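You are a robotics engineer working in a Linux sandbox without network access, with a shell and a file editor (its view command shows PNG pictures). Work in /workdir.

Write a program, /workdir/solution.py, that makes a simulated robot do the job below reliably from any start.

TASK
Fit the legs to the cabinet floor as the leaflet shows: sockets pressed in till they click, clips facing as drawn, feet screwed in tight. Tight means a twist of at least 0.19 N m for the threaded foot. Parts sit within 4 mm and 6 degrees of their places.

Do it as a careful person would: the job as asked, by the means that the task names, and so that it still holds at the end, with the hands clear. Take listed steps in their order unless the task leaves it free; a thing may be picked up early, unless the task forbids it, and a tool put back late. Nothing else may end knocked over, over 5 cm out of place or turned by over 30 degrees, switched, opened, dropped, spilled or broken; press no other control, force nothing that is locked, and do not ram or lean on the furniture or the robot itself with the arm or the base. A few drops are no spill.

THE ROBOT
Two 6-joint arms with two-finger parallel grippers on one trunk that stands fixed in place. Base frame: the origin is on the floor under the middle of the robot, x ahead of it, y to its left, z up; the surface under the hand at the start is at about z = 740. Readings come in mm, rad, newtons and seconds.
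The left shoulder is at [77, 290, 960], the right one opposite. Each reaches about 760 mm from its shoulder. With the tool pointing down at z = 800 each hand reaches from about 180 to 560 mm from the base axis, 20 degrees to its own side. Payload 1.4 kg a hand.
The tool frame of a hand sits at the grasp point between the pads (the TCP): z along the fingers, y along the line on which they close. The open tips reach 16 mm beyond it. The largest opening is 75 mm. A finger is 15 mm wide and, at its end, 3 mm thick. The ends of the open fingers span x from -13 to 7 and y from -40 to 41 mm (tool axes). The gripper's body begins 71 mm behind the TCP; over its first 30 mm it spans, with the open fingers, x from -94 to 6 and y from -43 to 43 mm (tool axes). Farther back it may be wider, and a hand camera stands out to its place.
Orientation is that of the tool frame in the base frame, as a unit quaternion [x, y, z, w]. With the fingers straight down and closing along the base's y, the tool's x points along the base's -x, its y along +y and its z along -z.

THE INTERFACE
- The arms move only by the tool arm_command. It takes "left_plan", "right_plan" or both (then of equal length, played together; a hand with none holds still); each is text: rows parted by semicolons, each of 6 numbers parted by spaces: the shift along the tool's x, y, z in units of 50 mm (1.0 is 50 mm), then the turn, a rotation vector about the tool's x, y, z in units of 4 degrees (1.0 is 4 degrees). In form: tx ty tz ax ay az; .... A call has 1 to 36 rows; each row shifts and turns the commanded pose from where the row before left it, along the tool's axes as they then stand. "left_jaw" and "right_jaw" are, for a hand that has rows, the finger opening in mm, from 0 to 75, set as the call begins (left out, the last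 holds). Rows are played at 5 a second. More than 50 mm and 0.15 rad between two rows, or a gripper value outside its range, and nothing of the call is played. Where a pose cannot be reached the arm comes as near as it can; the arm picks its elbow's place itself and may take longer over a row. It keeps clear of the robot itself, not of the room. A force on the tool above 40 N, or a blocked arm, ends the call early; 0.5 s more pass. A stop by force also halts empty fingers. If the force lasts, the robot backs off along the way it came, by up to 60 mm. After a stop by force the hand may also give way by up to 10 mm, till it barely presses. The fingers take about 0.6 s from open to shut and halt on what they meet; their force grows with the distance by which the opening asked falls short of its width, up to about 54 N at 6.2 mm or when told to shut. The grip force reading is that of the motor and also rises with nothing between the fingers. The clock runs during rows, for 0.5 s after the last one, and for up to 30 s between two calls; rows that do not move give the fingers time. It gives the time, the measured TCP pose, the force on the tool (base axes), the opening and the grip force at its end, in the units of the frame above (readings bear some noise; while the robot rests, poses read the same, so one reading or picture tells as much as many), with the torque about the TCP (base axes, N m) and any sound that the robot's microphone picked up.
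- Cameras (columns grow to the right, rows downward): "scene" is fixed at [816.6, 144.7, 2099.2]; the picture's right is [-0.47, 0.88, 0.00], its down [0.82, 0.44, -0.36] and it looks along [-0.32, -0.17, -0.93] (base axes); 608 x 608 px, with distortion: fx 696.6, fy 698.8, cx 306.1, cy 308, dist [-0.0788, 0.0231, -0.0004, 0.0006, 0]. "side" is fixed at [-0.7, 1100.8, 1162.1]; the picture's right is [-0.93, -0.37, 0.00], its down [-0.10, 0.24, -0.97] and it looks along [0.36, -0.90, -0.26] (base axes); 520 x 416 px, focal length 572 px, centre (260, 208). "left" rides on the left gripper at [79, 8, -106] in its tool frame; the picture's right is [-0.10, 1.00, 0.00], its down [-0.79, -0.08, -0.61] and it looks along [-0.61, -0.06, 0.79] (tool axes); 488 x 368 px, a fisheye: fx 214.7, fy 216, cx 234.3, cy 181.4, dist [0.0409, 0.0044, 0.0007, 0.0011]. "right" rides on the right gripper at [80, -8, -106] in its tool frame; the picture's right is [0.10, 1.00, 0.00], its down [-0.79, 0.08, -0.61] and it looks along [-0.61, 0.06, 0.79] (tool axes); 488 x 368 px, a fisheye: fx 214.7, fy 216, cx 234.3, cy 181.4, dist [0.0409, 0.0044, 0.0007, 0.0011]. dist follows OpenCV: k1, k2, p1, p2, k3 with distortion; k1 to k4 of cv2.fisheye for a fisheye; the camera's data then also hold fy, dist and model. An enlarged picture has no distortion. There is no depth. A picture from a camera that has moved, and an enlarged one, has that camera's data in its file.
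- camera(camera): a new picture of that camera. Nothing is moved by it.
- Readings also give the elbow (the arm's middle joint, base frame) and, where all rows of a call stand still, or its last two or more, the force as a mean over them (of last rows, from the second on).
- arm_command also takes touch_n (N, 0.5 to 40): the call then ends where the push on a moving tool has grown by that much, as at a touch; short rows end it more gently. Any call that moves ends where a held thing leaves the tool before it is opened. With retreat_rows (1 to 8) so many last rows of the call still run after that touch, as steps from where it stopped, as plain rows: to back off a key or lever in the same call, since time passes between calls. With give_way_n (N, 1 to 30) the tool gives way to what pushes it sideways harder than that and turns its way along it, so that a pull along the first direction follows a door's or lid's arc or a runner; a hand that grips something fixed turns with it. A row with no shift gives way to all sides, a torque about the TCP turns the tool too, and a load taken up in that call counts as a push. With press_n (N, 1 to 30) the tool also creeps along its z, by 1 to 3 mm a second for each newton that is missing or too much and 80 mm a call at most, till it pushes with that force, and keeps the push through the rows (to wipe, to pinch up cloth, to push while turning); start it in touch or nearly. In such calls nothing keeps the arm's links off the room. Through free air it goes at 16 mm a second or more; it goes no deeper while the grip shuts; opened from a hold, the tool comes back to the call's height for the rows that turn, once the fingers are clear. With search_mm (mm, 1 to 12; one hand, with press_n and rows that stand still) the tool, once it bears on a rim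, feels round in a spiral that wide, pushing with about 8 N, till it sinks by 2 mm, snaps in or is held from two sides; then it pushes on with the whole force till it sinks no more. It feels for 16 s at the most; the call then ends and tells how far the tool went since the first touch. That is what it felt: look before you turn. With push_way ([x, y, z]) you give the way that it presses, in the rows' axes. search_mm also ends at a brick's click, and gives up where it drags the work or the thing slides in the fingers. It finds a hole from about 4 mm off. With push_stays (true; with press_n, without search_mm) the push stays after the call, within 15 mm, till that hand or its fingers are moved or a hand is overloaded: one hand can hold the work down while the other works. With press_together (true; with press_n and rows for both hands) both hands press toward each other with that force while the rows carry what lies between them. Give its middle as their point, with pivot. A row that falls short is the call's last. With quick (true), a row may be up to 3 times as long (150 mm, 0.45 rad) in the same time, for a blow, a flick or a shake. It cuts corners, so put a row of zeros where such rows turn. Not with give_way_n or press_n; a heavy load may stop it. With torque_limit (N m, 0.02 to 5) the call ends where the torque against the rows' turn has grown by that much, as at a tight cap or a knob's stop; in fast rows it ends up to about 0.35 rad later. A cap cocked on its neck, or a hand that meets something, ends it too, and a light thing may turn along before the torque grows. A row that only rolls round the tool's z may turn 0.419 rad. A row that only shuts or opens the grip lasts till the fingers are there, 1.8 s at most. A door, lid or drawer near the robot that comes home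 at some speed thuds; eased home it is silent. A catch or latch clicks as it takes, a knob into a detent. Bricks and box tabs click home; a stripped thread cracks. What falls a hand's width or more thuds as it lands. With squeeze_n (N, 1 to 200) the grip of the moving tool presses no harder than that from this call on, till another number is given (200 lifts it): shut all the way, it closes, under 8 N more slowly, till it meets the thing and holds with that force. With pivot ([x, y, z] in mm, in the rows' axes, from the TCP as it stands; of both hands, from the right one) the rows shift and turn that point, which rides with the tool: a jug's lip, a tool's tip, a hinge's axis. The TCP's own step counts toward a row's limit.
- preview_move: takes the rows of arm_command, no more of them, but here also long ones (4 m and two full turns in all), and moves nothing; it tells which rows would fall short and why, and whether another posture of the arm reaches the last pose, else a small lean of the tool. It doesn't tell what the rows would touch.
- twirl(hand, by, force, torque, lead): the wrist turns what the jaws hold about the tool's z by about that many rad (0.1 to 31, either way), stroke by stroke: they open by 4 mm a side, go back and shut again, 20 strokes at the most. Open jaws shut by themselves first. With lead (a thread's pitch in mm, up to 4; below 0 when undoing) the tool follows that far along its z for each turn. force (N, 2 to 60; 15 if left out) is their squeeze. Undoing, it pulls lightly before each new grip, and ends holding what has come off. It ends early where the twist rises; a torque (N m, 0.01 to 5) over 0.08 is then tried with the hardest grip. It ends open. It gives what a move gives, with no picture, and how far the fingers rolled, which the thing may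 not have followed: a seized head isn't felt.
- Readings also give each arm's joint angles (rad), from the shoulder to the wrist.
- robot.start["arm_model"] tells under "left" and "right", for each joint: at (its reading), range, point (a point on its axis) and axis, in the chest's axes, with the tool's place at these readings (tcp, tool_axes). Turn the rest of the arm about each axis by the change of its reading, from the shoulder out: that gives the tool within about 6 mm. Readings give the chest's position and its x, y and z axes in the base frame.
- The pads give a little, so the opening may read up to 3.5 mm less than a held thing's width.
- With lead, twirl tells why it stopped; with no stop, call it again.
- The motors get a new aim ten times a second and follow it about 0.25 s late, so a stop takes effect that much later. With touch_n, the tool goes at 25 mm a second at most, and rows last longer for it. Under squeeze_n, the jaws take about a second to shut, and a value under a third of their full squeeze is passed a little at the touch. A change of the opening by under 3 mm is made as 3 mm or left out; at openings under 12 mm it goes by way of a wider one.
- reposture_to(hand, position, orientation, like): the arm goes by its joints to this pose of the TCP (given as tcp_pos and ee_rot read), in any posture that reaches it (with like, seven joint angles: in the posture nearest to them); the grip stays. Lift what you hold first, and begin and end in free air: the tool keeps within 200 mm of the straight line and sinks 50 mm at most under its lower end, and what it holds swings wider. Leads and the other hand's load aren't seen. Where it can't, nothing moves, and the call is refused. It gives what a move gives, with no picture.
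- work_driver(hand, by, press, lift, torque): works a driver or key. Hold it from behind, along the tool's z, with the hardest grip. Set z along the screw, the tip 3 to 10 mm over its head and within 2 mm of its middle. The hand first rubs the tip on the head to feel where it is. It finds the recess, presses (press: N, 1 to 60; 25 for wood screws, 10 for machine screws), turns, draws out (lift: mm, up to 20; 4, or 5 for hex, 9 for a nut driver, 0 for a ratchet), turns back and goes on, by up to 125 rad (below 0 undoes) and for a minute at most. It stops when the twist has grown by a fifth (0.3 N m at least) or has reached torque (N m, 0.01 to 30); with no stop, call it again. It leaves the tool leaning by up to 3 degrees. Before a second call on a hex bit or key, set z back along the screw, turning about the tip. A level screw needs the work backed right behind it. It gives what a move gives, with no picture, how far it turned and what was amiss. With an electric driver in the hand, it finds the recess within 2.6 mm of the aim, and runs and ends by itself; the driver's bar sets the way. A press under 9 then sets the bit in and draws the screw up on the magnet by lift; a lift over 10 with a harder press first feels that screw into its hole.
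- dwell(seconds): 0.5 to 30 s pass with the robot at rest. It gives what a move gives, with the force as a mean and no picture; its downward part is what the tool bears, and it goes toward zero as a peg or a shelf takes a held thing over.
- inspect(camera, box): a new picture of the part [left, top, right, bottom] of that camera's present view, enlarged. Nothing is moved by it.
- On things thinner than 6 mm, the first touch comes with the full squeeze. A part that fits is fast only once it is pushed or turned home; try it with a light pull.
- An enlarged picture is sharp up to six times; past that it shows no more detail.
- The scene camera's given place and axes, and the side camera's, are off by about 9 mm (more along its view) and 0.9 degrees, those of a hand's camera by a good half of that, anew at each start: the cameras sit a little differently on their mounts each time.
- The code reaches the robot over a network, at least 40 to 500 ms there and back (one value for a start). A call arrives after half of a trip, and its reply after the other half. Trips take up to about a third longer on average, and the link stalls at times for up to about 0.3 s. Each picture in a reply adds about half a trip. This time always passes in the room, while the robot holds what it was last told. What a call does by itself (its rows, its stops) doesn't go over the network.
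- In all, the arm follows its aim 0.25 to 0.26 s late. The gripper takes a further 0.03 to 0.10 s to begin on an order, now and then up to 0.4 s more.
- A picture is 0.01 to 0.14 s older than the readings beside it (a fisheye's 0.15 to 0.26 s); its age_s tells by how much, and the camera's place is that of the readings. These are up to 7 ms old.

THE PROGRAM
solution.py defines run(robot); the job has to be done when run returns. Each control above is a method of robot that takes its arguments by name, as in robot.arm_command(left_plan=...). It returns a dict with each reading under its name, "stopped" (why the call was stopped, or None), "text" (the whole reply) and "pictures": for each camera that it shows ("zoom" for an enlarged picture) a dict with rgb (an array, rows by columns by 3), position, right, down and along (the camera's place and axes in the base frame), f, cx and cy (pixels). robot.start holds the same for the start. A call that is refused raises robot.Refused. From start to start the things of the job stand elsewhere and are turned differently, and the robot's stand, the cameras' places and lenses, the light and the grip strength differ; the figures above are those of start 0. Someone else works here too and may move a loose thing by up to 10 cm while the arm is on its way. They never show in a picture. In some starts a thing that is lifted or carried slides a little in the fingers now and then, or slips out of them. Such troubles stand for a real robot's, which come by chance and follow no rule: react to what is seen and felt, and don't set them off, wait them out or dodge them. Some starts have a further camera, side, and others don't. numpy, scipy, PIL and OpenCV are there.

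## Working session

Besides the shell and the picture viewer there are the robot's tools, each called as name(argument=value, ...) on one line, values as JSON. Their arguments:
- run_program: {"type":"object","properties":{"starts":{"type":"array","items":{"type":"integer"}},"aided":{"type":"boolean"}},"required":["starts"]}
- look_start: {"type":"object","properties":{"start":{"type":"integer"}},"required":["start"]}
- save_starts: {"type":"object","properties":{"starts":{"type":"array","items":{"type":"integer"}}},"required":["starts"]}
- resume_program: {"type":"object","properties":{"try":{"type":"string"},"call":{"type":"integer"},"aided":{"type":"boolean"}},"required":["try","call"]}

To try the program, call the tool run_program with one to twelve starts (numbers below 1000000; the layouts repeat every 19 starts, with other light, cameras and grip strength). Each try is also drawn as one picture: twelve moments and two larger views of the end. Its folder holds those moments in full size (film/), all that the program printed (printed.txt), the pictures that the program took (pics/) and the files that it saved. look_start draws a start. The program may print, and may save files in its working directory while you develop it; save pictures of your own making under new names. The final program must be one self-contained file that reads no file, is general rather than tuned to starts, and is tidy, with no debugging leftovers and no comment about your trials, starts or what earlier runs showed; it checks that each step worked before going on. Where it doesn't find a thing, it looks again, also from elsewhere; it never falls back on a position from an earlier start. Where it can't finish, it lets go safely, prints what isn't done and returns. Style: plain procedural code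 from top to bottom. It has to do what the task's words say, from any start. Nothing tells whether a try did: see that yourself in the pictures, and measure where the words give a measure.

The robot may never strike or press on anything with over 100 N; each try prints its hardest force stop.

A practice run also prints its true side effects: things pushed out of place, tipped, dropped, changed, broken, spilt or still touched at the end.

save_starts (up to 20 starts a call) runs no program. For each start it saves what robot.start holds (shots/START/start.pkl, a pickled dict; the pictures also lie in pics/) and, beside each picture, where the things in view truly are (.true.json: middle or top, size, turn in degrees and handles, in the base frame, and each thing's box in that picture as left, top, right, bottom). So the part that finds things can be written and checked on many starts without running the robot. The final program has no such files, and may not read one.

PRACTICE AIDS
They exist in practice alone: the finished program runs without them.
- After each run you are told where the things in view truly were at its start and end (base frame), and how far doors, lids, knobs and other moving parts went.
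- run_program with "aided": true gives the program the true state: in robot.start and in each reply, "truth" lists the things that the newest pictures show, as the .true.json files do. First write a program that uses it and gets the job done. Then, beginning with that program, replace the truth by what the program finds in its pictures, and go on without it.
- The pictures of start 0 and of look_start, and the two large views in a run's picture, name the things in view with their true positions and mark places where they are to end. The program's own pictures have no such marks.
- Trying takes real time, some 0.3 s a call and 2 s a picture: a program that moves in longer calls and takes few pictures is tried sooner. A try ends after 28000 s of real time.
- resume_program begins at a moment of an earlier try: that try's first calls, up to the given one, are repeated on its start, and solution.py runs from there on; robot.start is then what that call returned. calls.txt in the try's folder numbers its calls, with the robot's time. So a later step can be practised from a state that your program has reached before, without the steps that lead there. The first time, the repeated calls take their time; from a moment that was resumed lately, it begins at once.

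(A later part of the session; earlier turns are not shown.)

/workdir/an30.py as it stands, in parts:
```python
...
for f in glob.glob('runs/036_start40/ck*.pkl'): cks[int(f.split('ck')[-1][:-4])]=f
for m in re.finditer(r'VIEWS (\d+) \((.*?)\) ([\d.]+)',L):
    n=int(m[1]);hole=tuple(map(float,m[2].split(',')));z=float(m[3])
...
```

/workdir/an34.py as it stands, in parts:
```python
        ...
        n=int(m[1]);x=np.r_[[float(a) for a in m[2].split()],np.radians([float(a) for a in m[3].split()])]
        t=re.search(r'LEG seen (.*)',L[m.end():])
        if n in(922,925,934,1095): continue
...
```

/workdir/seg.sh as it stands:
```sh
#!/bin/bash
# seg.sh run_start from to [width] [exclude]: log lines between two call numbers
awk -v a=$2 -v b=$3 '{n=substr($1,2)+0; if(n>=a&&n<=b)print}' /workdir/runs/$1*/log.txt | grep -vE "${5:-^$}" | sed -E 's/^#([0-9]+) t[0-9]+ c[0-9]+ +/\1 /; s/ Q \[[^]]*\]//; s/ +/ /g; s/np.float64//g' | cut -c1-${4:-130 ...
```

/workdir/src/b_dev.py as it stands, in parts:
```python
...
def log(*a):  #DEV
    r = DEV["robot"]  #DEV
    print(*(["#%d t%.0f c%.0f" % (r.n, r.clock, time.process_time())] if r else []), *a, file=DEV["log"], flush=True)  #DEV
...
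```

```bash
cd /workdir; ./seg.sh 041_start69 1128 1150 130 "socket|floor"; echo; ./seg.sh 041_start73 1330 1346 130 "socket|floor"; cat > ct.py <<'EOF'
# ct.py run : one line per clip try
import sys,re,glob
for d in sorted(glob.glob('/workdir/runs/'+sys.argv[1]+'*')):
    print('==',d.split('/')[-1]);cur=None;meas=[]
    for l in open(d+'/log.txt'):
        n=l.split()[0][1:] if l.strip() else ''
        cl=lambda:' '.join(re.findall(r'c\((.*?)\)',l) and ['['+re.sub(r' z\d+','',c)+']' for c in re.findall(r'c\((.*?)\)',l)])
        if ' TURN ' in l:
            m=re.search(r'TURN \((.*?), (.*?)\) (\d+)\S* (\w)\w+ (\S+) (\d+) (\w)\w+ way \[(.*?)\] aim (\S+)',l)
            cur='%s %s%s%s %s %s n%s%s (%s)'%(n,'F' if float(m[1])>0 else 'N','L' if float(m[2])>0 else 'R','u' if m[3]=='814' else ' ',m[4],'E' if float(m[5])>10 else 'F',m[6],m[7],' '.join(m[8].split()));pl=''
        elif ' SPIN ' in l: cur=n+' SPIN '+l.split()[-1];pl=''
        elif cur and re.search(r' placed \[',l): pl=' p'+re.sub(r' +',' ',l[l.index('['):].strip())
        elif cur and 'LEG placed' in l: cur+=pl+' '+cl()
        elif ' CLIP ' in l: m=re.search(r'\((.*?)\)',l)[1].split();meas.append('%s %s|%s %s %s'%(m[0],m[1],m[4],m[5],m[6]))
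        elif 'LEG seen' in l: print(cur or n+' first','->',cl(),' ~ '.join(meas[::-1]));cur=None;meas=[]
        elif 'SETBACK' in l and (cur or 'clip' in l): print(cur or '',l.split('SETBACK')[1].strip());cur=None;meas=[]
EOF
python3 ct.py 041 > /tmp/ct.out; wc -l /tmp/ct.out; grep -A30 "start47" /tmp/ct.out | head -50
```

```text
1128 LEG tight c(-13 6 z796 t15 y-111) t(0 0 z774 t0 y117) f(1 0 z849 t0 y-90)
1128 CHECKPOINT 1128 done 20
1129 SLID (1.3 -0.6 0.0 | 0.0 0.0 0.0)
1134 look 239/306 (0.8 3.0 -0.2 | 0.3 0.5 0.1) (1.0 1.1 0.0 | 0.0 0.1 0.1)
1135 CLIP 1135 (0.8 -0.4 -0.6 | 0.1 13.7 -65.3) 101 107 [-182. 88. 91.]
1135 SETBACK a pose is out of reach 
1139 CHECKPOINT 1139 done 20
1144 look 161/201 (0.9 1.1 0.4 | 0.0 0.2 -0.2) (0.7 0.6 0.6 | -0.0 0.0 -0.1)
1145 CLIP 1145 (-1.2 -0.2 0.1 | 0.1 14.3 -21.6) 151 165 [ 29. -132. 175.]
1146 LEG seen c(-13 6 z796 t15 y-111) t(0 0 z774 t0 y117) f(1 0 z849 t0 y-90)
1146 plan 6.5
1146 TURN (-85.0, -160.0) 800.0 right 4.6 5 True way [-0. 0.38 -0.92] aim 0.0
1148 look 154/187 (-0.4 -2.3 -0.8 | -0.3 -0.1 0.1) (-0.6 -1.3 -0.1 | -0.1 -0.1 0.1)
1149 settle 1.1 [-2. -3. -0. -5. 5. -1.]
1150 at plate [ 1.5 -0. -0.5] r [-109.8 -126.9 812.6] F [-0.48, 0.67, 1.86] w 15.2 

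1331 look 193/194 (-0.4 1.3 0.1 | 0.1 -0.0 0.0) (-0.3 0.8 -0.0 | 0.1 -0.0 0.0)
1332 CLIP 1332 (2.8 0.2 -0.4 | -1.6 2.3 -0.1) 155 181 [ 56. 164. 148.]
1334 look 100/100 (0.2 -1.2 0.3 | -0.2 -0.0 -0.0) (0.2 -0.7 0.0 | -0.0 -0.0 0.0)
1335 CLIP 1335 (1.0 -0.5 0.2 | 1.6 0.6 1.2) 137 172 [ 16. -85. 153.]
1336 LEG seen c(0 14 z800 t0 y-179) c(-16 -1 z812 t3 y-90) t(0 -1 z774 t0 y90) f(0 -1 z849 t0 y87)
1336 CHECKPOINT 1336 done 23
1340 look 98/98 (-0.9 -0.6 -0.3 | 0.0 -0.0 -0.2) (-0.6 -0.3 -0.3 | 0.1 -0.0 -0.1)
1341 CLIP 1341 (0.2 -0.4 0.1 | -0.8 11.7 -68.5) 88 123 [-102. 48. 131.]
1341 SETBACK a pose is out of reach 
1345 CHECKPOINT 1345 done 23
281 /tmp/ct.out
== 041_start47
868 first -> [-2 14 t14 y-173] -0.6 0.4|0.7 13.6 -82.4 ~ -0.4 0.1|-0.2 13.7 -82.6
868 SPIN -82 -> [-6 13 t14 y-160] -0.5 0.6|2.5 14.3 -68.7
884 NR  r F n10T (-0. 0.42 -0.91) p[ 2.1 0. -0.3] [-16 0 t5 y-90] -> [-15 -1 t11 y-87] 0.4 0.2|-0.5 10.5 2.9
909 NR  r F n3T (-0. -0.42 -0.91) p[ 2.1 -0.2 -2.2] [-15 1 t2 y-92] -> [-16 2 t8 y-94] 1.5 -0.5|0.4 7.4 -4.3
934 NR  r F n3T (-0. -0.42 -0.91) p[ 2.8 0.2 -2.1] [-16 1 t0 y-90] -> [-16 1 t1 y-90] 2.7 -0.5|1.3 0.4 -0.2
975 first -> [4 12 t0 y163] [-5 11 t0 y-159] 0.0 0.4|0.6 -0.9 -18.3 ~ -0.8 0.7|-0.0 -1.6 -69.8 ~ -0.8 0.5|-1.3 -1.4 -69.3 ~ -0.3 -0.3|-0.4 -1.0 -68.3
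975 NLu l F n10T (-0. -0.46 -0.89) p[ 4.5 -0.1 -0.3] [4 12 t0 y162] [-16 1 t1 y-91] -> [4 12 t0 y162] [-16 1 t5 y-92] -0.1 -0.2|0.4 -0.1 -17.5 ~ 2.2 -0.4|-1.2 5.3 -2.0
997 NL  l E n4T (-0.26 0. -0.97) p[ 4. -0. 1.] [0 16 t2 y180] [-14 -2 t15 y-78] -> [0 15 t0 y179] [-14 -2 t15 y-79] 2.2 0.0|2.3 0.8 -0.3 ~ -0.7 -1.0|-1.2 13.9 10.9
1020 NLu r F n4T (0. -0.82 -0.57) p[ 3.1 -0.1 -2.1] [0 14 t4 y175] [-16 0 t5 y-91] -> [1 13 t0 y176] [-17 -1 t3 y-89] -0.0 0.0|0.9 -0.1 -4.0 ~ 3.0 -0.1|-1.8 3.7 1.3
1060 first -> [3 15 t13 y167] -0.5 0.3|0.3 12.7 -12.8
1060 FL  l E n4T (-0.34 0. -0.94) p[ 3.3 -0.7 1.4] [0 16 t1 y-179] -> [0 17 t8 y-180] 2.0 0.2|-0.3 8.6 0.3
1082 FL  l E n3T (-0.34 0. -0.94) p[ 3.2 -0. 1.1] [0 15 t1 y-177] -> [0 16 t7 y-178] 1.3 -0.7|-0.2 7.6 2.2
1102 FL  l E n3T (-0.64 0. -0.77) p[ 2.4 -1.2 3.8] [1 14 t1 y-179] -> [1 15 t10 y179] 0.5 -0.2|1.2 10.0 -0.7
1122 FL  l E n3T (-0.34 0. -0.94) p[ 3.1 -0.4 0.8] [0 15 t1 y-179] -> [0 16 t6 y-179] 1.5 -0.3|0.5 6.8 1.1
1140 FL  l E n3T (-0.64 0. -0.77) p[ 3.1 -0.1 1.1] [-1 15 t1 y179] -> [0 16 t8 y180] 1.8 0.8|0.8 7.8 -0.1
1165 FL  l E n3T (-0.34 0. -0.94) p[ 3.9 -0.6 2. ] [0 16 t2 y-180] -> [0 17 t5 y179] 2.6 -0.1|-0.5 5.0 -0.7
== 041_start49
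896 first -> [-3 14 t16 y-174] -0.7 0.8|1.6 14.9 -83.6 ~ -0.4 0.2|0.3 14.4 -83.2
896 SPIN -84 -> [-11 9 t15 y-136] -0.2 1.7|1.3 12.0 -48.2
913 NR  l F n7T (0. 0.77 -0.64) -> [-10 10 t14 y-139] -0.9 0.2|2.3 13.0 -48.3
934 NR  l F n7T (0. 0.77 -0.64) p[ 4.1 -0.9 -2.5] [-15 -2 t0 y-90] -> [-15 -1 t9 y-87] 0.8 -0.4|0.8 8.0 3.7
962 NR  r F n3T (-0. -0.42 -0.91) p[ 4. 0.2 -1.4] [-17 1 t1 y-92] -> [-17 1 t2 y-92] 3.1 -0.1|1.2 1.3 -2.4
991 first -> [14 2 t14 y100] -0.6 0.6|0.8 12.8 -80.1 ~ 1.4 -0.0|-0.0 12.9 -79.5
991 SPIN -80 -> [9 10 t14 y137] -0.5 0.2|1.6 14.1 -41.7
1007 FL  l F n5F (0. -0.87 -0.5) there is no clear way for the arm
1022 first -> [2 12 t0 y169] [-12 7 t16 y-119] -0.2 -0.5|1.3 0.9 -10.1 ~ -1.1 -0.2|-0.7 15.7 -28.9
1022 NLu l F n5T (-0. -0.5 -0.87) p[ 3.3 0.5 -2. ] [3 13 t3 y166] [-16 1 t2 y-90] -> [3 12 t0 y166] [-16 0 t7 y-92] -0.1 0.6|1.2 -0.4 -14.3 ~ 1.8 -0.1|-1.3 6.5 -1.7
1051 NL  l E n4T (-0.26 0. -0.97) p[ 3.6 -0.2 0.4] [0 15 t1 y179] [-13 -4 t17 y-74] -> [0 15 t4 y179] [-13 -4 t17 y-74] 1.7 -0.4|1.6 4.9 -0.4 ~ -1.9 -0.7|-1.8 16.2 16.1
1079 NLu l F n4T (-0. 0.5 -0.87) p[ 2.4 0.4 -3.5] [0 13 t0 y176] [-14 -2 t1 y-89] -> [0 13 t0 y176] [-15 -2 t10 y-86] 0.4 -0.1|1.6 0.5 -3.4 ~ 0.6 -0.5|-2.3 8.6 4.2
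1106 NLu l F n3T (-0. 0.5 -0.87) p[ 4.1 -0.2 -2.5] [1 13 t2 y177] [-16 -1 t1 y-91] -> [1 13 t0 y177] [-16 -1 t2 y-90] 0.4 -0.2|1.4 0.4 -2.8 ~ 3.1 1.0|-1.7 0.9 -0.4
```

```bash
cd /workdir; sed -i 's/cur+=pl+/cur+=pl+/' ct.py; grep -E "start(58|60)" -A200 /tmp/ct.out | sed -n '/start58/,/start61/p' | sed -E 's/ -?[0-9.]+ -?[0-9.]+\|.*//' | cut -c1-135
```

```text
== 041_start58
 a clip isn't rightly between the fingers
914 first -> [1 13 t0 y177] [-13 5 t13 y-108]
914 NLu r E n4T (-0.34 0. -0.94) p[-3. 0.2 6.1] [4 13 t6 y178] [-8 0 t2 y-90] -> [3 13 t4 y174] [-11 0 t11 y-90]
954 NL  l E n3T (-0.77 0. -0.64) a clip isn't seen on its leg
995 first -> [15 -1 t14 y86]
995 SPIN -95 -> [14 3 t14 y102]
1011 FL  l F n10F (0. -0.79 -0.61) p[ 2.5 1. -2.5] [3 15 t2 y170] -> [2 15 t10 y172]
1033 FL  l E n4T (-0.34 0. -0.94) p[2.8 0.4 0.5] [0 15 t1 y-176] -> [0 15 t7 y-178]
1060 FL  l E n3T (-0.64 0. -0.77) p[ 2.3 -0.7 1.1] [0 14 t1 y-177] -> [0 15 t8 y-178]
1085 FL  l E n3T (-0.34 0. -0.94) p[ 2. -1.1 3.1] [1 14 t0 y-178] -> [0 15 t10 y-179]
1112 FL  l E n3T (-0.34 0. -0.94) p[ 3.1 -0.7 1.8] [0 16 t0 y-179] -> [0 16 t5 y180]
1136 FL  l E n3T (-0.64 0. -0.77) p[ 2.5 -0.8 0.6] [0 15 t2 y-179] -> [0 16 t8 y-179]
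1160 FL  l E n3T (-0.64 0. -0.77) p[ 2.2 0.3 -0.2] [-1 14 t0 y-178] a clip doesn't stay as drawn
1190 first -> [-15 1 t13 y-89]
1190 NR  r F n3T (-0. 0.42 -0.91) p[ 3.4 -0.8 -2.7] [-16 0 t0 y-89] -> [-16 -1 t3 y-88]
1232 first -> [5 11 t4 y163] [-10 5 t13 y-113]
1232 NLu r E n5T (-0.34 0. -0.94) p[ 0.3 -0.6 3.9] [7 12 t8 y165] [-11 0 t2 y-91] -> [5 11 t4 y163] [-11 1 t11 y-95]
1268 NL  l E n4T (-0.71 0. -0.71) p[ 2.6 -2.6 3. ] [1 14 t3 y-179] [-12 -2 t13 y-79] -> [1 14 t4 y-175] [-10 -3 t11 y-76]
1297 NL  l E n3T (-0.64 0. -0.77) p[ 2.6 -1.2 1.3] [1 14 t3 y180] [-13 -3 t14 y-79] -> [2 14 t4 y-179] [-11 -3 t12 y-79]
1324 NLu r F n4T (0. -0.82 -0.57) p[ 1.2 -0.2 0. ] [1 15 t4 y176] [-14 1 t5 y-92] -> [2 15 t4 y175] [-14 -1 t2 y-88]
1358 NLu r F n3T (0. -0.82 -0.57) p[2.4 0.2 1.7] [3 15 t5 y172] [-15 0 t2 y-91] -> [4 14 t3 y172] [-12 0 t6 y-87]
1391 NL  l E n3T (-0.77 0. -0.64) p[3.2 0.1 1.2] [0 15 t2 y-175] [-12 -1 t9 y-80] -> [2 14 t3 y-180] [-11 -2 t11 y-81]
1416 NLu r F n3T (0. -0.82 -0.57) p[ 0.9 0.2 -1.3] [2 15 t3 y175] [-13 1 t4 y-92] -> [3 15 t3 y174] [-13 0 t3 y-89]
1449 NL  l E n3T (-0.94 0. -0.34) p[ 2.6 -0.9 2.8] [0 15 t4 y-175] [-13 -2 t9 y-76] -> [1 15 t3 y-177] [-11 -3 t11 y-75]
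1476 NLu r F n4T (0. -0.82 -0.57) p[ 2.3 -0.4 0.9] [2 15 t6 y175] [-15 1 t1 y-92] -> [2 15 t3 y175] [-14 0 t3 y-89]
1510 NLu r E n3T (-0.17 0. -0.98) a move was stopped
1531 first -> [0 15 t11 y-177]
1531 FL  l E n3T (-0.64 0. -0.77) p[ 2.4 -1.2 0.8] [1 14 t1 y-179] -> [1 15 t11 y180]
1556 FL  l E n3T (-0.34 0. -0.94) p[ 4.2 -0.1 0.8] [1 15 t1 y-178] -> [1 16 t5 y-179]
1578 FL  l E n3T (-0.64 0. -0.77) p[ 3.9 -0.3 0.9] [1 16 t1 y-179] -> [1 16 t1 y-179]
1611 first -> [3 15 t2 y175] [-14 0 t4 y-89]
1611 NLu r E n3T (-0.5 0. -0.87) p[2.9 0.2 2.1] [3 15 t5 y174] [-14 -1 t2 y-86] -> [3 15 t2 y174] [-13 -1 t6 y-86]
1643 NL  l E n3T (-0.94 0. -0.34) -> [11 4 t3 y118] [-14 4 t13 y-117]
1669 NLu l F n5T (0.08 0.79 -0.6) p[ 4.3 0. -0.4] [11 3 t3 y120] [-14 -5 t9 y-90] -> [11 4 t3 y118] [-14 -2 t13 y-88]
1701 NL  l E n7F (-0.26 0. -0.97) -> [12 5 t3 y118] [-14 -1 t13 y-87]
1725 NL  r F n4F (-0. 0.38 -0.92) p[ 2.5 -0.4 0.9] [11 9 t3 y137] [-13 -8 t14 y-67] -> [10 9 t3 y137] [-13 -8 t15 y-66]
1752 NLu r F n5T (0. -0.82 -0.57) p[ 2.7 0.9 -1.3] [9 10 t2 y130] [-13 3 t4 y-95] -> [9 9 t1 y130] [-15 1 t7 y-96]
1786 NL  l E n8T (-0.82 0. -0.57) p[4. 0.1 0.2] [-2 16 t1 y-174] [-8 -11 t16 y-37] -> [1 16 t1 y176] [-8 -11 t16 y-38]
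1818 NLu l E n8T (0. 0. -1.) a move was stopped
1841 first -> [1 16 t1 y176] [-8 -11 t16 y-38]
1841 NLu l F n8T (0.05 -0.38 -0.92) p[ 3.2 0.8 -4.2] [0 15 t3 y174] [-16 0 t6 y-91] -> [0 14 t1 y174] [-16 0 t9 y-91]
1867 NL  l E n3T (-0.82 0. -0.57) p[3.2 0.7 0.9] [-2 16 t2 y-176] [-15 -3 t17 y-78] -> [0 15 t3 y176] [-14 -3 t16 y-78]
1896 NLu r F n4T (0. -0.82 -0.57) p[ 3.5 0.1 -2.8] [0 15 t4 y177] [-17 1 t1 y-91] -> [0 14 t1 y178] [-16 -1 t7 y-87]
1923 NLu r F n3T (0. -0.82 -0.57) p[ 3.4 -0.2 -0.1] [1 14 t3 y174] [-16 1 t3 y-93] -> [1 13 t1 y173] [-17 -1 t4 y-92]
1956 NL  l E n4T (-0.64 0. -0.77) p[ 3.5 -0.4 0.9] [-1 15 t2 y-176] [-16 -2 t8 y-83] -> [-1 15 t1 y-176] [-15 -2 t10 y-83]
1977 NLu r F n3T (0. -0.82 -0.57) p[ 3.1 0.2 -2.3] [-1 15 t0 y179] [-15 1 t5 y-93] -> [0 14 t1 y179] [-17 -1 t6 y-90]
2010 NLu r F n3T (0. -0.82 -0.57) p[ 3.6 -0.1 -2.1] [0 17 t1 y177] [-16 2 t2 y-93] -> [0 15 t1 y177] [-15 1 t9 y-95]
2043 NLu r F n3T (0. -0.82 -0.57) p[ 2.4 0.1 -2.5] [1 17 t1 y176] [-15 2 t3 y-91] -> [1 15 t1 y176] [-16 0 t9 y-93]
2075 NLu r F n3T (0. -0.82 -0.57) p[ 3. 0.4 -1.8] [1 15 t1 y173] [-15 1 t5 y-91] -> [1 15 t0 y173] [-16 0 t10 y-92]
2107 NL  l E n4T (-0.82 0. -0.57) p[3.4 0.7 1.3] [-2 16 t3 y-176] [-16 -1 t13 y-82] -> [1 14 t0 y175] [-15 -1 t16 y-86]
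2129 NLu l F n3T (0.05 -0.42 -0.91) p[ 3. -0.3 1.1] [0 14 t10 y174] [-16 0 t8 y-91] -> [0 13 t1 y174] [-16 0 t11 y-86]
2156 NL  l E n3T (-0.82 0. -0.57) p[ 3.3 -0.5 0. ] [-1 15 t1 y-175] [-14 -3 t16 y-76] -> [1 15 t5 y175] [-14 -3 t16 y-76]
2183 NLu r F n4T (0. -0.84 -0.54) p[ 2.3 -0.1 0.5] [0 15 t6 y172] [-15 1 t8 y-91] -> [1 14 t1 y173] [-16 -1 t9 y-84]
== 041_start60
1113 first -> [8 10 t0 y143] [-8 11 t14 y-145]
1113 SPIN -56 -> [8 10 t0 y142] [-9 10 t15 y-136]
1132 SPIN -46 -> [8 10 t0 y143] [-13 2 t14 y-98]
1151 NL  l E n6T (-0.64 0. -0.77) p[ 3.1 0.7 -0.3] [-1 15 t0 y-178] [-13 -5 t16 y-66] -> [-1 16 t7 y-178] [-13 -6 t16 y-66]
1176 NLu r F n5T (0. -0.82 -0.57) p[ 2.6 -0.5 -0.1] [-1 14 t8 y-180] [-15 0 t6 y-91] -> [0 13 t0 y-179] [-16 -2 t5 y-86]
1209 NLu r F n3T (0. -0.79 -0.61) p[ 3.1 0.3 -1.5] [1 16 t0 y179] [-15 2 t1 y-93] -> [0 15 t0 y178] [-16 0 t5 y-93]
1242 NLu r E n3T (-0.09 0. -1.) a move was stopped
1265 first -> [-14 4 t13 y-106]
1265 NR  r F n4T (-0. 0.42 -0.91) p[ 3.9 -0.6 -3.5] [-17 -1 t1 y-90] -> [-16 -1 t2 y-89]
1297 first -> [12 8 t15 y122]
1297 SPIN -58 -> [2 14 t13 y171]
1313 FL  l E n3T (-0.34 0. -0.94) p[ 2.6 -0.3 0.5] [0 14 t1 y179] -> [0 15 t7 y179]
1333 FL  l E n3T (-0.34 0. -0.94) p[ 4.8 -0.2 1.2] [0 16 t2 y-178] -> [0 16 t2 y-179]
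1366 first -> [0 15 t0 y178] [-16 0 t5 y-92]
1366 NLu r F n3T (0. -0.79 -0.61) p[ 3.6 -0.4 1.8] [0 16 t9 y177] [-16 2 t1 y-91] -> [1 15 t0 y177] [-16 0 t7 y-91]
1400 NLu r F n3T (0. -0.79 -0.61) p[ 3.2 -0.2 0.3] [1 16 t7 y176] [-15 2 t1 y-91] -> [1 15 t0 y176] [-16 -1 t4 y-90]
1434 NLu r F n3T (0. -0.79 -0.61) p[ 3.6 0.4 -1.4] [1 15 t0 y175] [-16 1 t0 y-91] -> [1 14 t0 y175] [-16 0 t6 y-90]
1467 NL  l E n3T (-0.57 0. -0.82) p[ 3.2 0.3 -0.4] [-1 15 t0 y-177] [-14 -2 t15 y-79] -> [0 15 t0 y-177] [-13 -2 t15 y-79]
1490 NLu r F n4T (0. -0.82 -0.57) p[ 2.8 0.1 -1.2] [-1 15 t6 y180] [-14 1 t5 y-92] -> [0 14 t0 y179] [-16 -1 t9 y-91]
1526 NLu r F n3T (0. -0.79 -0.61) p[ 3. 0.3 -1.6] [0 15 t3 y178] [-15 2 t1 y-91] -> [0 14 t0 y178] [-15 -1 t6 y-91]
1558 NLu r E n3T (-0.34 0. -0.94) -> [0 14 t0 y178] [-15 0 t10 y-89]
1585 NLu r F n3T (0. -0.82 -0.57) p[ 3.1 0.4 -0.5] [1 16 t5 y176] [-15 1 t4 y-92] -> [1 15 t0 y175] [-16 0 t9 y-91]
1621 NLu r F n3T (0. -0.79 -0.61) p[2.4 0.2 0.1] [1 16 t8 y174] [-15 1 t4 y-91] -> [1 15 t0 y174] [-15 -1 t9 y-88]
1655 NLu r F n3T (0. -0.82 -0.57) p[ 3.2 -0.1 -0.9] [1 15 t5 y174] [-15 1 t4 y-92] -> [1 14 t0 y173] [-16 -1 t9 y-89]
1688 NL  l E n3T (-0.71 0. -0.71) p[ 2.5 -0.3 1.2] [-1 14 t4 y-176] [-13 -3 t12 y-75] -> [0 15 t0 y-176] [-13 -3 t12 y-76]
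1715 NLu r F n4T (0. -0.82 -0.57) p[ 2.8 0.8 -1.8] [-1 15 t2 y180] [-15 1 t4 y-92] -> [0 15 t0 y180] [-16 -1 t8 y-89]
1747 NLu r F n3T (0. -0.79 -0.61) p[ 3.8 0.5 -1.7] [0 16 t2 y179] [-16 2 t0 y-92] -> [0 15 t0 y178] [-16 0 t8 y-92]
1781 NLu l F n3T (0.08 0.79 -0.6) p[ 3.3 0.3 -1.2] [-1 14 t2 y-178] [-14 -3 t7 y-89] -> [0 14 t0 y-180] [-15 -1 t7 y-86]
1808 NLu r F n3T (0. -0.79 -0.61) p[ 2.9 -0.1 -0.9] [1 16 t5 y176] [-15 2 t0 y-93] -> [1 15 t0 y175] [-16 1 t8 y-94]
1840 NLu l F n3T (0.08 0.79 -0.6) p[ 3.3 -0.1 -0.8] [1 14 t3 y175] [-14 -2 t8 y-89] a clip doesn't stay as drawn
1868 first -> [2 14 t0 y175] [-15 -1 t5 y-85]
1868 NLu r F n3T (0. -0.79 -0.61) p[ 3.3 -0.1 -0. ] [1 14 t3 y173] [-15 2 t1 y-93] -> [1 14 t0 y173] [-16 0 t3 y-93]
1901 NLu l F n3T (0.08 0.79 -0.6) p[ 3.1 -0.3 -1. ] [1 14 t2 y174] [-13 -3 t7 y-89] -> [2 14 t2 y174] [-13 -3 t7 y-89]
1922 NL  l E n3T (-0.71 0. -0.71) p[ 3.2 -0.3 -0.1] [-1 15 t3 y-178] [-13 -3 t16 y-75] -> [0 15 t1 y-178] [-13 -3 t16 y-75]
1945 NLu r F n4T (0. -0.82 -0.57) p[ 3. -0.1 -0.6] [0 14 t6 y177] [-15 1 t5 y-93] -> [1 13 t0 y177] [-16 -1 t8 y-90]
1978 NLu l F n3T (0.13 -0.38 -0.91) p[4.4 0.9 0.7] [1 13 t9 y173] [-16 -2 t10 y-92] -> [1 13 t0 y175] [-16 0 t2 y-89]
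== 041_start61
```

```bash
cd /workdir; cat > cu.py <<'EOF'
# cu.py run : table of clip tries -> list of dicts
import sys,re,glob,numpy as np
def nums(s): return np.array([float(x) for x in re.findall(r'-?\d+\.?\d*',s)])
def legs(l):
    o={'c':[]}
    for k,s in re.findall(r'([ctf])\((.*?)\)',l.split('LEG')[1]):
        v=nums(s)
        if k=='c': o['c'].append(v)
        else: o[k]=v
    return o
def tries(run):
    out=[]
    for d in sorted(glob.glob('/workdir/runs/'+run+'*')):
        cur=None
        for l in open(d+'/log.txt'):
            if ' TURN ' in l:
                m=re.search(r'TURN \((.*?), (.*?)\) (\d+)\S* (\w)\w+ (\S+) (\d+) (\w)\w+ way \[(.*?)\] aim (\S+)',l)
                cur=dict(s=d.split('start')[1],n=l.split()[0][1:],leg=('F' if float(m[1])>0 else 'N')+('L' if float(m[2])>0 else 'R')+('u' if m[3]=='814' else ''),h=m[4],g='E' if float(m[5])>10 else 'F',whole=m[7]=='T',way=nums(m[8]),aim=float(m[9]),ps=[],line=l)
            elif cur is None: continue
            elif 'at plate' in l: cur['at']=nums(l.split('at plate')[1].split(']')[0]);cur['F0']=nums(l.split(' F ')[1].split(']')[0])
            elif re.search(r' shut [lr] ',l): cur['F1']=nums(l.split(' F ')[1].split(']')[0])
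            elif re.search(r' placed \[',l): cur['ps'].append(nums(l.split('placed')[1]))
            elif ' LEG ' in l:
                tag=l.split('LEG')[1].split()[0];cur[tag]=legs(l)
                if tag=='seen':
                    if 'placed' in cur and 'freed' in cur: out.append(cur)
                    cur=None
            elif 'SETBACK' in l or 'SPIN' in l: cur=None
    for t in out:
        a=np.radians(180 if t['leg'] in('NR','NLu') else 90);R=np.array([[np.cos(a),np.sin(a)],[-np.sin(a),np.cos(a)]]);t['R']=R
        for tag in('shut','placed','freed','seen'):
            L=t[tag];c=L['c'][-1 if t['leg']=='NLu' else 0]
            t[tag+'_']=(R@c[:2],c[3],(c[4]-np.degrees(a)-90+180)%360-180,R@L['f'][:2] if 'f' in L else np.zeros(2))
    return out
if __name__=='__main__':
    np.set_printoptions(precision=1,suppress=True)
    f=lambda v:' '.join('%.0f'%x for x in v);g=lambda v:' '.join('%.1f'%x for x in v)
    for t in sorted(tries(sys.argv[1]),key=lambda t:(t['g'],t['leg'],t['h'],round(t['way'][1],1),t['ps'][-1][0])):
        if t['whole'] and re.match(sys.argv[2] if len(sys.argv)>2 else '',t['g']+t['leg']):
            print(t['s'],t['n'],t['g'],t['leg'],t['h'],'(%s)'%g(t['way']),'F0',f(t['R']@t['F0'][:2]),'%.0f'%t['F0'][2],'| shut foot',f(t['shut_'][3]),'| p%d'%len(t['ps']),g(t['ps'][-1]),'| c',f(t['placed_'][0]),'t%d'%t['placed_'][1],'foot',f(t['placed_'][3]),'-> t%d t%d y%d'%(t['freed_'][1],t['seen_'][1],t['seen_'][2]))
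EOF
python3 cu.py 041 F
```

```text
61 1150 F NLu l (-0.0 -0.5 -0.9) F0 0 1 3 | shut foot 2 0 | p4 2.0 -0.1 -0.8 | c 14 -1 t7 foot 1 -1 -> t11 t11 y-4
73 1225 F NLu l (-0.0 -0.5 -0.9) F0 0 1 2 | shut foot 1 1 | p4 2.9 0.3 -0.4 | c 16 0 t4 foot 2 0 -> t9 t9 y-1
61 1072 F NLu l (-0.0 -0.5 -0.9) F0 0 1 2 | shut foot 0 0 | p2 3.0 0.4 -0.6 | c 15 0 t6 foot 2 1 -> t10 t8 y4
73 1151 F NLu l (-0.0 -0.5 -0.9) F0 0 1 3 | shut foot 0 0 | p3 3.2 0.1 0.2 | c 16 -1 t0 foot 1 -1 -> t4 t4 y-1
49 1022 F NLu l (-0.0 -0.5 -0.9) F0 0 1 2 | shut foot -2 -1 | p4 3.3 0.5 -2.0 | c 16 -1 t2 foot 1 -2 -> t7 t7 y-2
61 1678 F NLu l (-0.0 -0.5 -0.9) F0 0 1 2 | shut foot 0 -2 | p3 3.5 0.7 -2.1 | c 16 -1 t3 foot 2 0 -> t5 t5 y-1
61 1810 F NLu l (-0.0 -0.5 -0.9) F0 0 1 2 | shut foot -1 -0 | p3 3.5 0.7 -1.5 | c 16 0 t8 foot 4 2 -> t12 t11 y-4
53 1535 F NLu l (-0.0 -0.5 -0.9) F0 1 0 2 | shut foot 0 0 | p3 3.8 -0.0 0.6 | c 16 0 t2 foot 2 0 -> t4 t4 y0
61 1210 F NLu l (-0.0 -0.5 -0.8) F0 1 1 2 | shut foot 0 0 | p3 3.8 0.7 -1.8 | c 16 1 t5 foot 3 2 -> t8 t7 y3
61 1288 F NLu l (-0.0 -0.5 -0.9) F0 0 1 2 | shut foot 1 0 | p4 4.0 0.8 -3.3 | c 17 1 t4 foot 3 1 -> t8 t7 y0
61 1623 F NLu l (-0.0 -0.5 -0.9) F0 0 1 2 | shut foot 1 -1 | p4 4.0 0.9 -2.2 | c 16 0 t5 foot 4 0 -> t12 t10 y-2
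47 975 F NLu l (-0.0 -0.5 -0.9) F0 1 1 3 | shut foot -1 1 | p1 4.5 -0.1 -0.3 | c 16 -1 t1 foot 1 -1 -> t5 t5 y-2
65 1307 F NLu l (-0.0 -0.4 -0.9) F0 -2 6 -1 | shut foot 0 -1 | p1 2.7 0.1 1.0 | c 16 0 t2 foot 1 0 -> t5 t5 y1
65 1372 F NLu l (-0.0 -0.4 -0.9) F0 1 1 2 | shut foot 1 -1 | p4 2.8 0.5 0.3 | c 16 -1 t2 foot 1 -1 -> t2 t2 y-3
58 2129 F NLu l (0.1 -0.4 -0.9) F0 -2 6 -1 | shut foot 2 0 | p4 3.0 -0.3 1.1 | c 16 0 t8 foot 4 1 -> t11 t11 y4
58 1841 F NLu l (0.1 -0.4 -0.9) F0 -5 5 -1 | shut foot -0 2 | p3 3.2 0.8 -4.2 | c 16 0 t6 foot 2 1 -> t9 t9 y-1
65 1286 F NLu l (-0.0 -0.4 -0.9) F0 -2 6 -1 | shut foot -0 1 | p1 3.5 0.5 -0.1 | c 17 0 t3 foot 3 2 -> t3 t3 y2
65 1351 F NLu l (-0.0 -0.4 -0.9) F0 -2 7 -2 | shut foot 0 -1 | p1 3.5 0.1 0.3 | c 17 -1 t2 foot 2 1 -> t5 t5 y-1
53 1248 F NLu l (-0.0 -0.4 -0.9) F0 1 0 2 | shut foot 0 -1 | p4 3.6 0.8 0.1 | c 16 1 t5 foot 3 1 -> t8 t8 y-2
65 1328 F NLu l (-0.0 -0.4 -0.9) F0 -2 7 -2 | shut foot 1 -1 | p2 3.6 0.5 -0.5 | c 17 0 t2 foot 2 1 -> t5 t5 y3
65 1159 F NLu l (-0.0 -0.4 -0.9) F0 0 2 2 | shut foot 1 -1 | p2 3.7 0.9 -0.4 | c 17 0 t3 foot 3 2 -> t10 t10 y2
65 1243 F NLu l (-0.0 -0.4 -0.9) F0 -2 6 -1 | shut foot 0 -1 | p2 3.7 0.3 0.9 | c 17 0 t4 foot 3 1 -> t5 t5 y2
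65 848 F NLu l (0.1 -0.4 -0.9) F0 1 1 2 | shut foot -1 -1 | p4 3.8 1.1 -2.6 | c 16 0 t7 foot 2 0 -> t6 t6 y1
60 1978 F NLu l (0.1 -0.4 -0.9) F0 -3 6 -1 | shut foot 3 3 | p4 4.4 0.9 0.7 | c 16 2 t10 foot 3 4 -> t2 t2 y1
49 1079 F NLu l (-0.0 0.5 -0.9) F0 0 -1 2 | shut foot -2 3 | p4 2.4 0.4 -3.5 | c 14 2 t1 foot 1 3 -> t11 t10 y4
61 1263 F NLu l (-0.0 0.5 -0.9) F0 -0 -1 3 | shut foot -0 2 | p3 2.5 0.1 -2.2 | c 14 1 t2 foot 0 0 -> t12 t13 y2
61 1363 F NLu l (-0.0 0.5 -0.9) F0 0 -1 2 | shut foot -0 5 | p2 2.7 0.2 -2.4 | c 15 2 t2 foot -0 2 -> t7 t8 y4
73 1202 F NLu l (-0.0 0.5 -0.9) F0 -0 -1 2 | shut foot 1 1 | p2 2.7 -0.6 -0.6 | c 16 1 t1 foot 1 1 -> t8 t8 y3
61 1122 F NLu l (-0.0 0.5 -0.9) F0 0 -1 3 | shut foot -1 3 | p4 3.0 -1.4 -3.2 | c 14 1 t0 foot -0 1 -> t11 t11 y4
61 1547 F NLu l (-0.0 0.5 -0.9) F0 0 -1 2 | shut foot -0 2 | p2 3.1 -0.6 -2.0 | c 15 1 t4 foot -0 1 -> t7 t7 y1
61 1735 F NLu l (-0.0 0.5 -0.9) F0 -0 -1 2 | shut foot 1 4 | p3 3.1 -0.5 -0.1 | c 15 2 t2 foot 2 5 -> t11 t11 y4
73 1309 F NLu l (-0.0 0.5 -0.9) F0 -0 -1 2 | shut foot -0 2 | p3 3.4 -0.3 -1.7 | c 16 1 t1 foot -0 1 -> t3 t3 y0
53 1219 F NLu l (0.0 0.5 -0.9) F0 -0 -1 3 | shut foot -1 6 | p4 3.7 -0.1 -1.4 | c 14 2 t3 foot -0 4 -> t9 t9 y1
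49 1106 F NLu l (-0.0 0.5 -0.9) F0 0 -1 2 | shut foot -0 2 | p2 4.1 -0.2 -2.5 | c 16 1 t1 foot 1 1 -> t2 t2 y0
61 1020 F NLu l (-0.0 0.5 -0.9) F0 -0 -1 2 | shut foot 0 -1 | p3 4.3 -0.4 -2.0 | c 15 1 t1 foot -0 1 -> t4 t4 y2
69 1288 F NLu l (-0.0 0.5 -0.9) F0 -0 -1 2 | shut foot -1 -0 | p2 4.8 -0.4 0.6 | c 17 -1 t1 foot 4 0 -> t4 t4 y1
69 1233 F NLu l (0.0 0.8 -0.6) F0 3 -3 2 | shut foot -3 4 | p4 1.3 -0.4 0.7 | c 14 2 t2 foot 1 5 -> t10 t10 y8
53 1511 F NLu l (0.0 0.8 -0.6) F0 -1 -2 2 | shut foot 2 4 | p2 2.9 -0.2 -2.0 | c 15 2 t2 foot 1 2 -> t6 t8 y1
60 1901 F NLu l (0.1 0.8 -0.6) F0 -1 -2 3 | shut foot -0 7 | p1 3.1 -0.3 -1.0 | c 13 3 t7 foot 1 6 -> t7 t7 y1
61 1340 F NLu l (-0.0 0.8 -0.6) F0 0 -1 2 | shut foot -1 1 | p2 3.2 0.0 -2.3 | c 15 1 t4 foot 2 2 -> t10 t6 y4
53 1392 F NLu l (0.0 0.8 -0.6) F0 -1 -2 3 | shut foot 1 6 | p2 3.3 -0.3 -1.4 | c 15 3 t3 foot 1 5 -> t6 t8 y6
60 1781 F NLu l (0.1 0.8 -0.6) F0 -1 -2 3 | shut foot -3 5 | p4 3.3 0.3 -1.2 | c 14 3 t7 foot -0 6 -> t5 t7 y4
61 1317 F NLu l (-0.0 0.8 -0.6) F0 0 -1 2 | shut foot 0 0 | p2 3.7 0.2 -1.6 | c 15 2 t3 foot 2 3 -> t9 t10 y3
58 1669 F NLu l (0.1 0.8 -0.6) F0 -1 -1 2 | shut foot 2 9 | p2 4.3 0.0 -0.4 | c 14 5 t9 foot 2 9 -> t17 t13 y2
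61 1760 F NLu l (-0.0 0.9 -0.4) F0 0 -1 2 | shut foot 0 -1 | p1 4.3 0.3 -2.1 | c 16 0 t2 foot 1 0 -> t6 t7 y-1
58 1416 F NLu r (0.0 -0.8 -0.6) F0 2 4 2 | shut foot -6 -5 | p4 0.9 0.2 -1.3 | c 13 -1 t4 foot -3 -1 -> t6 t3 y1
58 1324 F NLu r (0.0 -0.8 -0.6) F0 2 3 2 | shut foot -7 -4 | p4 1.2 -0.2 0.0 | c 14 -1 t5 foot -2 -0 -> t7 t2 y2
53 1478 F NLu r (0.0 -0.8 -0.6) F0 2 4 2 | shut foot -2 -5 | p4 2.1 -0.1 -1.6 | c 12 -2 t4 foot -2 -4 -> t9 t12 y-7
58 1476 F NLu r (0.0 -0.8 -0.6) F0 2 3 2 | shut foot -6 -5 | p4 2.3 -0.4 0.9 | c 15 -1 t1 foot -3 -0 -> t7 t3 y1
58 2183 F NLu r (0.0 -0.8 -0.5) F0 2 4 2 | shut foot 0 -2 | p4 2.3 -0.1 0.5 | c 15 -1 t8 foot 3 0 -> t11 t9 y6
58 1358 F NLu r (0.0 -0.8 -0.6) F0 2 4 2 | shut foot -5 -1 | p4 2.4 0.2 1.7 | c 15 0 t2 foot -2 2 -> t6 t6 y3
58 2043 F NLu r (0.0 -0.8 -0.6) F0 1 4 2 | shut foot -1 -3 | p4 2.4 0.1 -2.5 | c 15 -2 t3 foot 2 -4 -> t9 t9 y-3
60 1621 F NLu r (0.0 -0.8 -0.6) F0 1 4 2 | shut foot -1 -4 | p4 2.4 0.2 0.1 | c 15 -1 t4 foot 1 -3 -> t10 t9 y2
60 1176 F NLu r (0.0 -0.8 -0.6) F0 -1 1 2 | shut foot 1 -3 | p4 2.6 -0.5 -0.1 | c 15 0 t6 foot 3 -1 -> t10 t5 y4
58 1752 F NLu r (0.0 -0.8 -0.6) F0 -1 1 3 | shut foot 1 0 | p4 2.7 0.9 -1.3 | c 13 -3 t4 foot 1 -5 -> t7 t7 y-6
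60 1490 F NLu r (0.0 -0.8 -0.6) F0 2 4 2 | shut foot -2 -3 | p4 2.8 0.1 -1.2 | c 14 -1 t5 foot 1 -2 -> t10 t9 y-1
60 1715 F NLu r (0.0 -0.8 -0.6) F0 2 4 2 | shut foot -1 -4 | p3 2.8 0.8 -1.8 | c 15 -1 t4 foot 1 -2 -> t7 t8 y1
60 1808 F NLu r (0.0 -0.8 -0.6) F0 2 4 2 | shut foot 0 -5 | p3 2.9 -0.1 -0.9 | c 15 -2 t0 foot 0 -4 -> t4 t8 y-4
58 2075 F NLu r (0.0 -0.8 -0.6) F0 1 4 2 | shut foot 0 -1 | p4 3.0 0.4 -1.8 | c 15 -1 t5 foot 2 -2 -> t7 t10 y-2
60 1526 F NLu r (0.0 -0.8 -0.6) F0 1 4 2 | shut foot -1 -5 | p3 3.0 0.3 -1.6 | c 15 -2 t1 foot 2 -5 -> t8 t6 y-1
60 1945 F NLu r (0.0 -0.8 -0.6) F0 2 4 2 | shut foot 0 -3 | p4 3.0 -0.1 -0.6 | c 15 -1 t5 foot 1 -1 -> t10 t8 y0
69 1180 F NLu r (0.0 -0.8 -0.6) F0 4 4 3 | shut foot -3 -2 | p4 3.0 0.6 -1.0 | c 14 -2 t4 foot 0 -2 -> t8 t5 y0
47 1020 F NLu r (0.0 -0.8 -0.6) F0 3 4 2 | shut foot 1 -2 | p4 3.1 -0.1 -2.1 | c 16 0 t5 foot 4 0 -> t8 t3 y1
58 1977 F NLu r (0.0 -0.8 -0.6) F0 2 4 2 | shut foot 0 -2 | p4 3.1 0.2 -2.3 | c 15 -1 t5 foot 2 -1 -> t8 t6 y0
60 1209 F NLu r (0.0 -0.8 -0.6) F0 2 4 2 | shut foot 0 -2 | p3 3.1 0.3 -1.5 | c 15 -2 t1 foot 0 -3 -> t5 t5 y-3
60 1585 F NLu r (0.0 -0.8 -0.6) F0 1 3 2 | shut foot -1 -4 | p4 3.1 0.4 -0.5 | c 15 -1 t4 foot 1 -2 -> t8 t9 y-1
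60 1400 F NLu r (0.0 -0.8 -0.6) F0 1 4 2 | shut foot -1 -4 | p4 3.2 -0.2 0.3 | c 15 -2 t1 foot 1 -4 -> t6 t4 y0
60 1655 F NLu r (0.0 -0.8 -0.6) F0 2 4 2 | shut foot 0 -2 | p4 3.2 -0.1 -0.9 | c 15 -1 t4 foot 2 -2 -> t10 t9 y1
60 1868 F NLu r (0.0 -0.8 -0.6) F0 2 4 2 | shut foot 0 -4 | p4 3.3 -0.1 -0.0 | c 15 -2 t1 foot 2 -4 -> t6 t3 y-3
61 1236 F NLu r (0.0 -0.8 -0.6) F0 3 5 2 | shut foot 0 -2 | p1 3.3 0.1 -1.9 | c 15 -1 t4 foot 0 -1 -> t8 t7 y2
58 1923 F NLu r (0.0 -0.8 -0.6) F0 2 4 2 | shut foot 0 -1 | p4 3.4 -0.2 -0.1 | c 16 -1 t3 foot 3 -1 -> t6 t4 y-2
61 1651 F NLu r (0.0 -0.8 -0.6) F0 3 6 2 | shut foot -1 -2 | p1 3.4 0.6 -2.6 | c 15 -1 t1 foot 0 -1 -> t4 t8 y-1
73 1277 F NLu r (0.0 -0.8 -0.6) F0 5 6 1 | shut foot 0 -2 | p2 3.4 0.3 -0.8 | c 16 -1 t3 foot 1 -1 -> t6 t5 y3
58 1896 F NLu r (0.0 -0.8 -0.6) F0 2 3 2 | shut foot 1 -3 | p1 3.5 0.1 -2.8 | c 17 -1 t1 foot 1 0 -> t6 t7 y3
61 1836 F NLu r (0.0 -0.8 -0.6) F0 3 6 2 | shut foot -1 -3 | p1 3.5 0.4 -2.4 | c 15 -1 t2 foot 1 -2 -> t3 t5 y1
53 1302 F NLu r (0.0 -0.8 -0.6) F0 2 4 2 | shut foot -2 -6 | p3 3.6 -0.1 -2.2 | c 14 -1 t3 foot 0 -3 -> t9 t11 y-2
58 2010 F NLu r (0.0 -0.8 -0.6) F0 2 4 2 | shut foot 1 -1 | p4 3.6 -0.1 -2.1 | c 16 -2 t2 foot 2 -3 -> t7 t9 y-5
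60 1366 F NLu r (0.0 -0.8 -0.6) F0 1 4 2 | shut foot -1 -4 | p4 3.6 -0.4 1.8 | c 16 -2 t1 foot 1 -3 -> t7 t7 y-1
60 1434 F NLu r (0.0 -0.8 -0.6) F0 2 4 2 | shut foot 0 -3 | p2 3.6 0.4 -1.4 | c 16 -1 t0 foot 1 -3 -> t4 t6 y0
60 1747 F NLu r (0.0 -0.8 -0.6) F0 1 4 2 | shut foot 1 -5 | p4 3.8 0.5 -1.7 | c 16 -2 t0 foot 0 -3 -> t6 t8 y-2
61 1180 F NLu r (0.0 -0.8 -0.6) F0 3 6 2 | shut foot -1 -2 | p2 3.8 -0.3 -2.6 | c 15 -1 t1 foot 0 -2 -> t3 t7 y1
61 1570 F NLu r (0.0 -0.8 -0.6) F0 2 5 2 | shut foot -1 -2 | p3 3.9 0.3 -1.6 | c 15 -2 t1 foot 0 -2 -> t2 t4 y-3
53 1191 F NLu r (0.0 -0.8 -0.6) F0 2 4 2 | shut foot 0 -5 | p1 4.5 -0.0 -2.7 | c 16 0 t1 foot 0 -1 -> t3 t8 y0
61 1704 F NLu r (0.0 -0.8 -0.6) F0 3 6 2 | shut foot -1 -4 | p3 5.3 0.8 -0.5 | c 16 -1 t0 foot 0 -1 -> t4 t5 y0
65 937 F NR l (0.1 0.8 -0.5) F0 2 -6 2 | shut foot -4 4 | p4 2.2 -1.1 -0.7 | c 13 2 t8 foot -1 4 -> t13 t7 y-5
53 1672 F NR l (0.1 0.8 -0.5) F0 2 -5 2 | shut foot -4 3 | p4 2.7 -0.3 -0.5 | c 12 2 t8 foot -2 4 -> t11 t7 y4
53 1642 F NR l (0.1 0.8 -0.5) F0 2 -5 2 | shut foot -5 4 | p4 3.1 -0.6 -0.3 | c 13 1 t8 foot -2 3 -> t12 t11 y2
53 1702 F NR l (0.1 0.8 -0.6) F0 2 -5 2 | shut foot -4 5 | p4 3.5 -0.1 0.1 | c 13 1 t8 foot -2 6 -> t7 t9 y0
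53 1758 F NR l (0.0 0.8 -0.5) F0 2 -5 2 | shut foot -0 1 | p4 3.7 -0.1 -2.2 | c 14 0 t4 foot -0 1 -> t8 t5 y-1
49 934 F NR l (0.0 0.8 -0.6) F0 -8 4 -1 | shut foot 4 5 | p2 4.1 -0.9 -2.5 | c 15 2 t0 foot -0 5 -> t1 t9 y3
65 889 F NR l (0.0 0.9 -0.5) F0 3 -6 2 | shut foot -0 1 | p3 2.8 -0.1 -2.9 | c 14 2 t1 foot -0 1 -> t11 t10 y4
61 1420 F NR l (0.0 0.9 -0.5) F0 -7 2 -2 | shut foot 1 0 | p2 3.7 -0.5 -2.9 | c 15 1 t4 foot 0 0 -> t8 t7 y2
65 1201 F NR l (0.0 0.9 -0.5) F0 2 -7 2 | shut foot 0 -3 | p4 4.2 -1.0 -3.7 | c 16 0 t3 foot 0 -2 -> t3 t3 y-1
47 909 F NR r (-0.0 -0.4 -0.9) F0 -0 1 2 | shut foot 1 0 | p4 2.1 -0.2 -2.2 | c 15 -1 t2 foot 0 -1 -> t8 t8 y-4
73 1115 F NR r (-0.0 -0.4 -0.9) F0 -1 1 2 | shut foot 0 0 | p4 2.7 0.5 0.2 | c 16 0 t3 foot 1 0 -> t5 t4 y0
47 934 F NR r (-0.0 -0.4 -0.9) F0 -0 1 2 | shut foot 0 -1 | p4 2.8 0.2 -2.1 | c 16 -1 t0 foot 1 -1 -> t1 t1 y0
61 1448 F NR r (-0.0 -0.4 -0.9) F0 -1 1 2 | shut foot 0 -1 | p4 3.6 0.3 -1.7 | c 16 0 t1 foot 1 0 -> t3 t3 y-1
49 962 F NR r (-0.0 -0.4 -0.9) F0 -0 1 3 | shut foot 2 -2 | p1 4.0 0.2 -1.4 | c 17 -1 t1 foot 1 0 -> t2 t2 y-2
65 968 F NR r (0.1 0.3 -0.9) F0 1 -1 2 | shut foot 1 1 | p4 2.7 -0.2 0.2 | c 14 1 t7 foot -0 1 -> t8 t8 y2
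47 884 F NR r (-0.0 0.4 -0.9) F0 -6 -2 -1 | shut foot 0 0 | p4 2.1 0.0 -0.3 | c 16 0 t5 foot 3 -1 -> t11 t11 y3
58 1190 F NR r (-0.0 0.4 -0.9) F0 1 -1 2 | shut foot -0 1 | p4 3.4 -0.8 -2.7 | c 16 0 t0 foot 1 0 -> t3 t3 y2
53 1440 F NR r (-0.0 0.4 -0.9) F0 0 -1 2 | shut foot -3 -0 | p2 3.5 -0.6 -2.2 | c 15 0 t6 foot 1 -1 -> t9 t9 y1
69 1146 F NR r (-0.0 0.4 -0.9) F0 0 -1 2 | shut foot 0 -1 | p3 3.6 -0.4 -1.5 | c 15 0 t3 foot 1 0 -> t4 t4 y1
53 1592 F NR r (0.1 0.4 -0.9) F0 1 -1 2 | shut foot -0 1 | p3 3.8 -0.9 -1.3 | c 15 1 t4 foot -0 1 -> t6 t6 y0
53 1615 F NR r (0.1 0.4 -0.9) F0 1 -1 2 | shut foot -0 1 | p4 3.9 -0.6 -1.6 | c 15 1 t4 foot 1 1 -> t7 t7 y3
60 1265 F NR r (-0.0 0.4 -0.9) F0 0 -1 2 | shut foot 1 1 | p2 3.9 -0.6 -3.5 | c 17 1 t1 foot 2 0 -> t3 t2 y1
53 1346 F NR r (-0.0 0.4 -0.9) F0 0 -1 2 | shut foot -2 -1 | p2 4.2 -0.4 -2.8 | c 15 0 t5 foot 1 -1 -> t9 t9 y1
53 1569 F NR r (0.1 0.4 -0.9) F0 1 -1 2 | shut foot -2 -0 | p3 4.2 -0.6 -1.1 | c 15 1 t7 foot -0 1 -> t7 t7 y0
```

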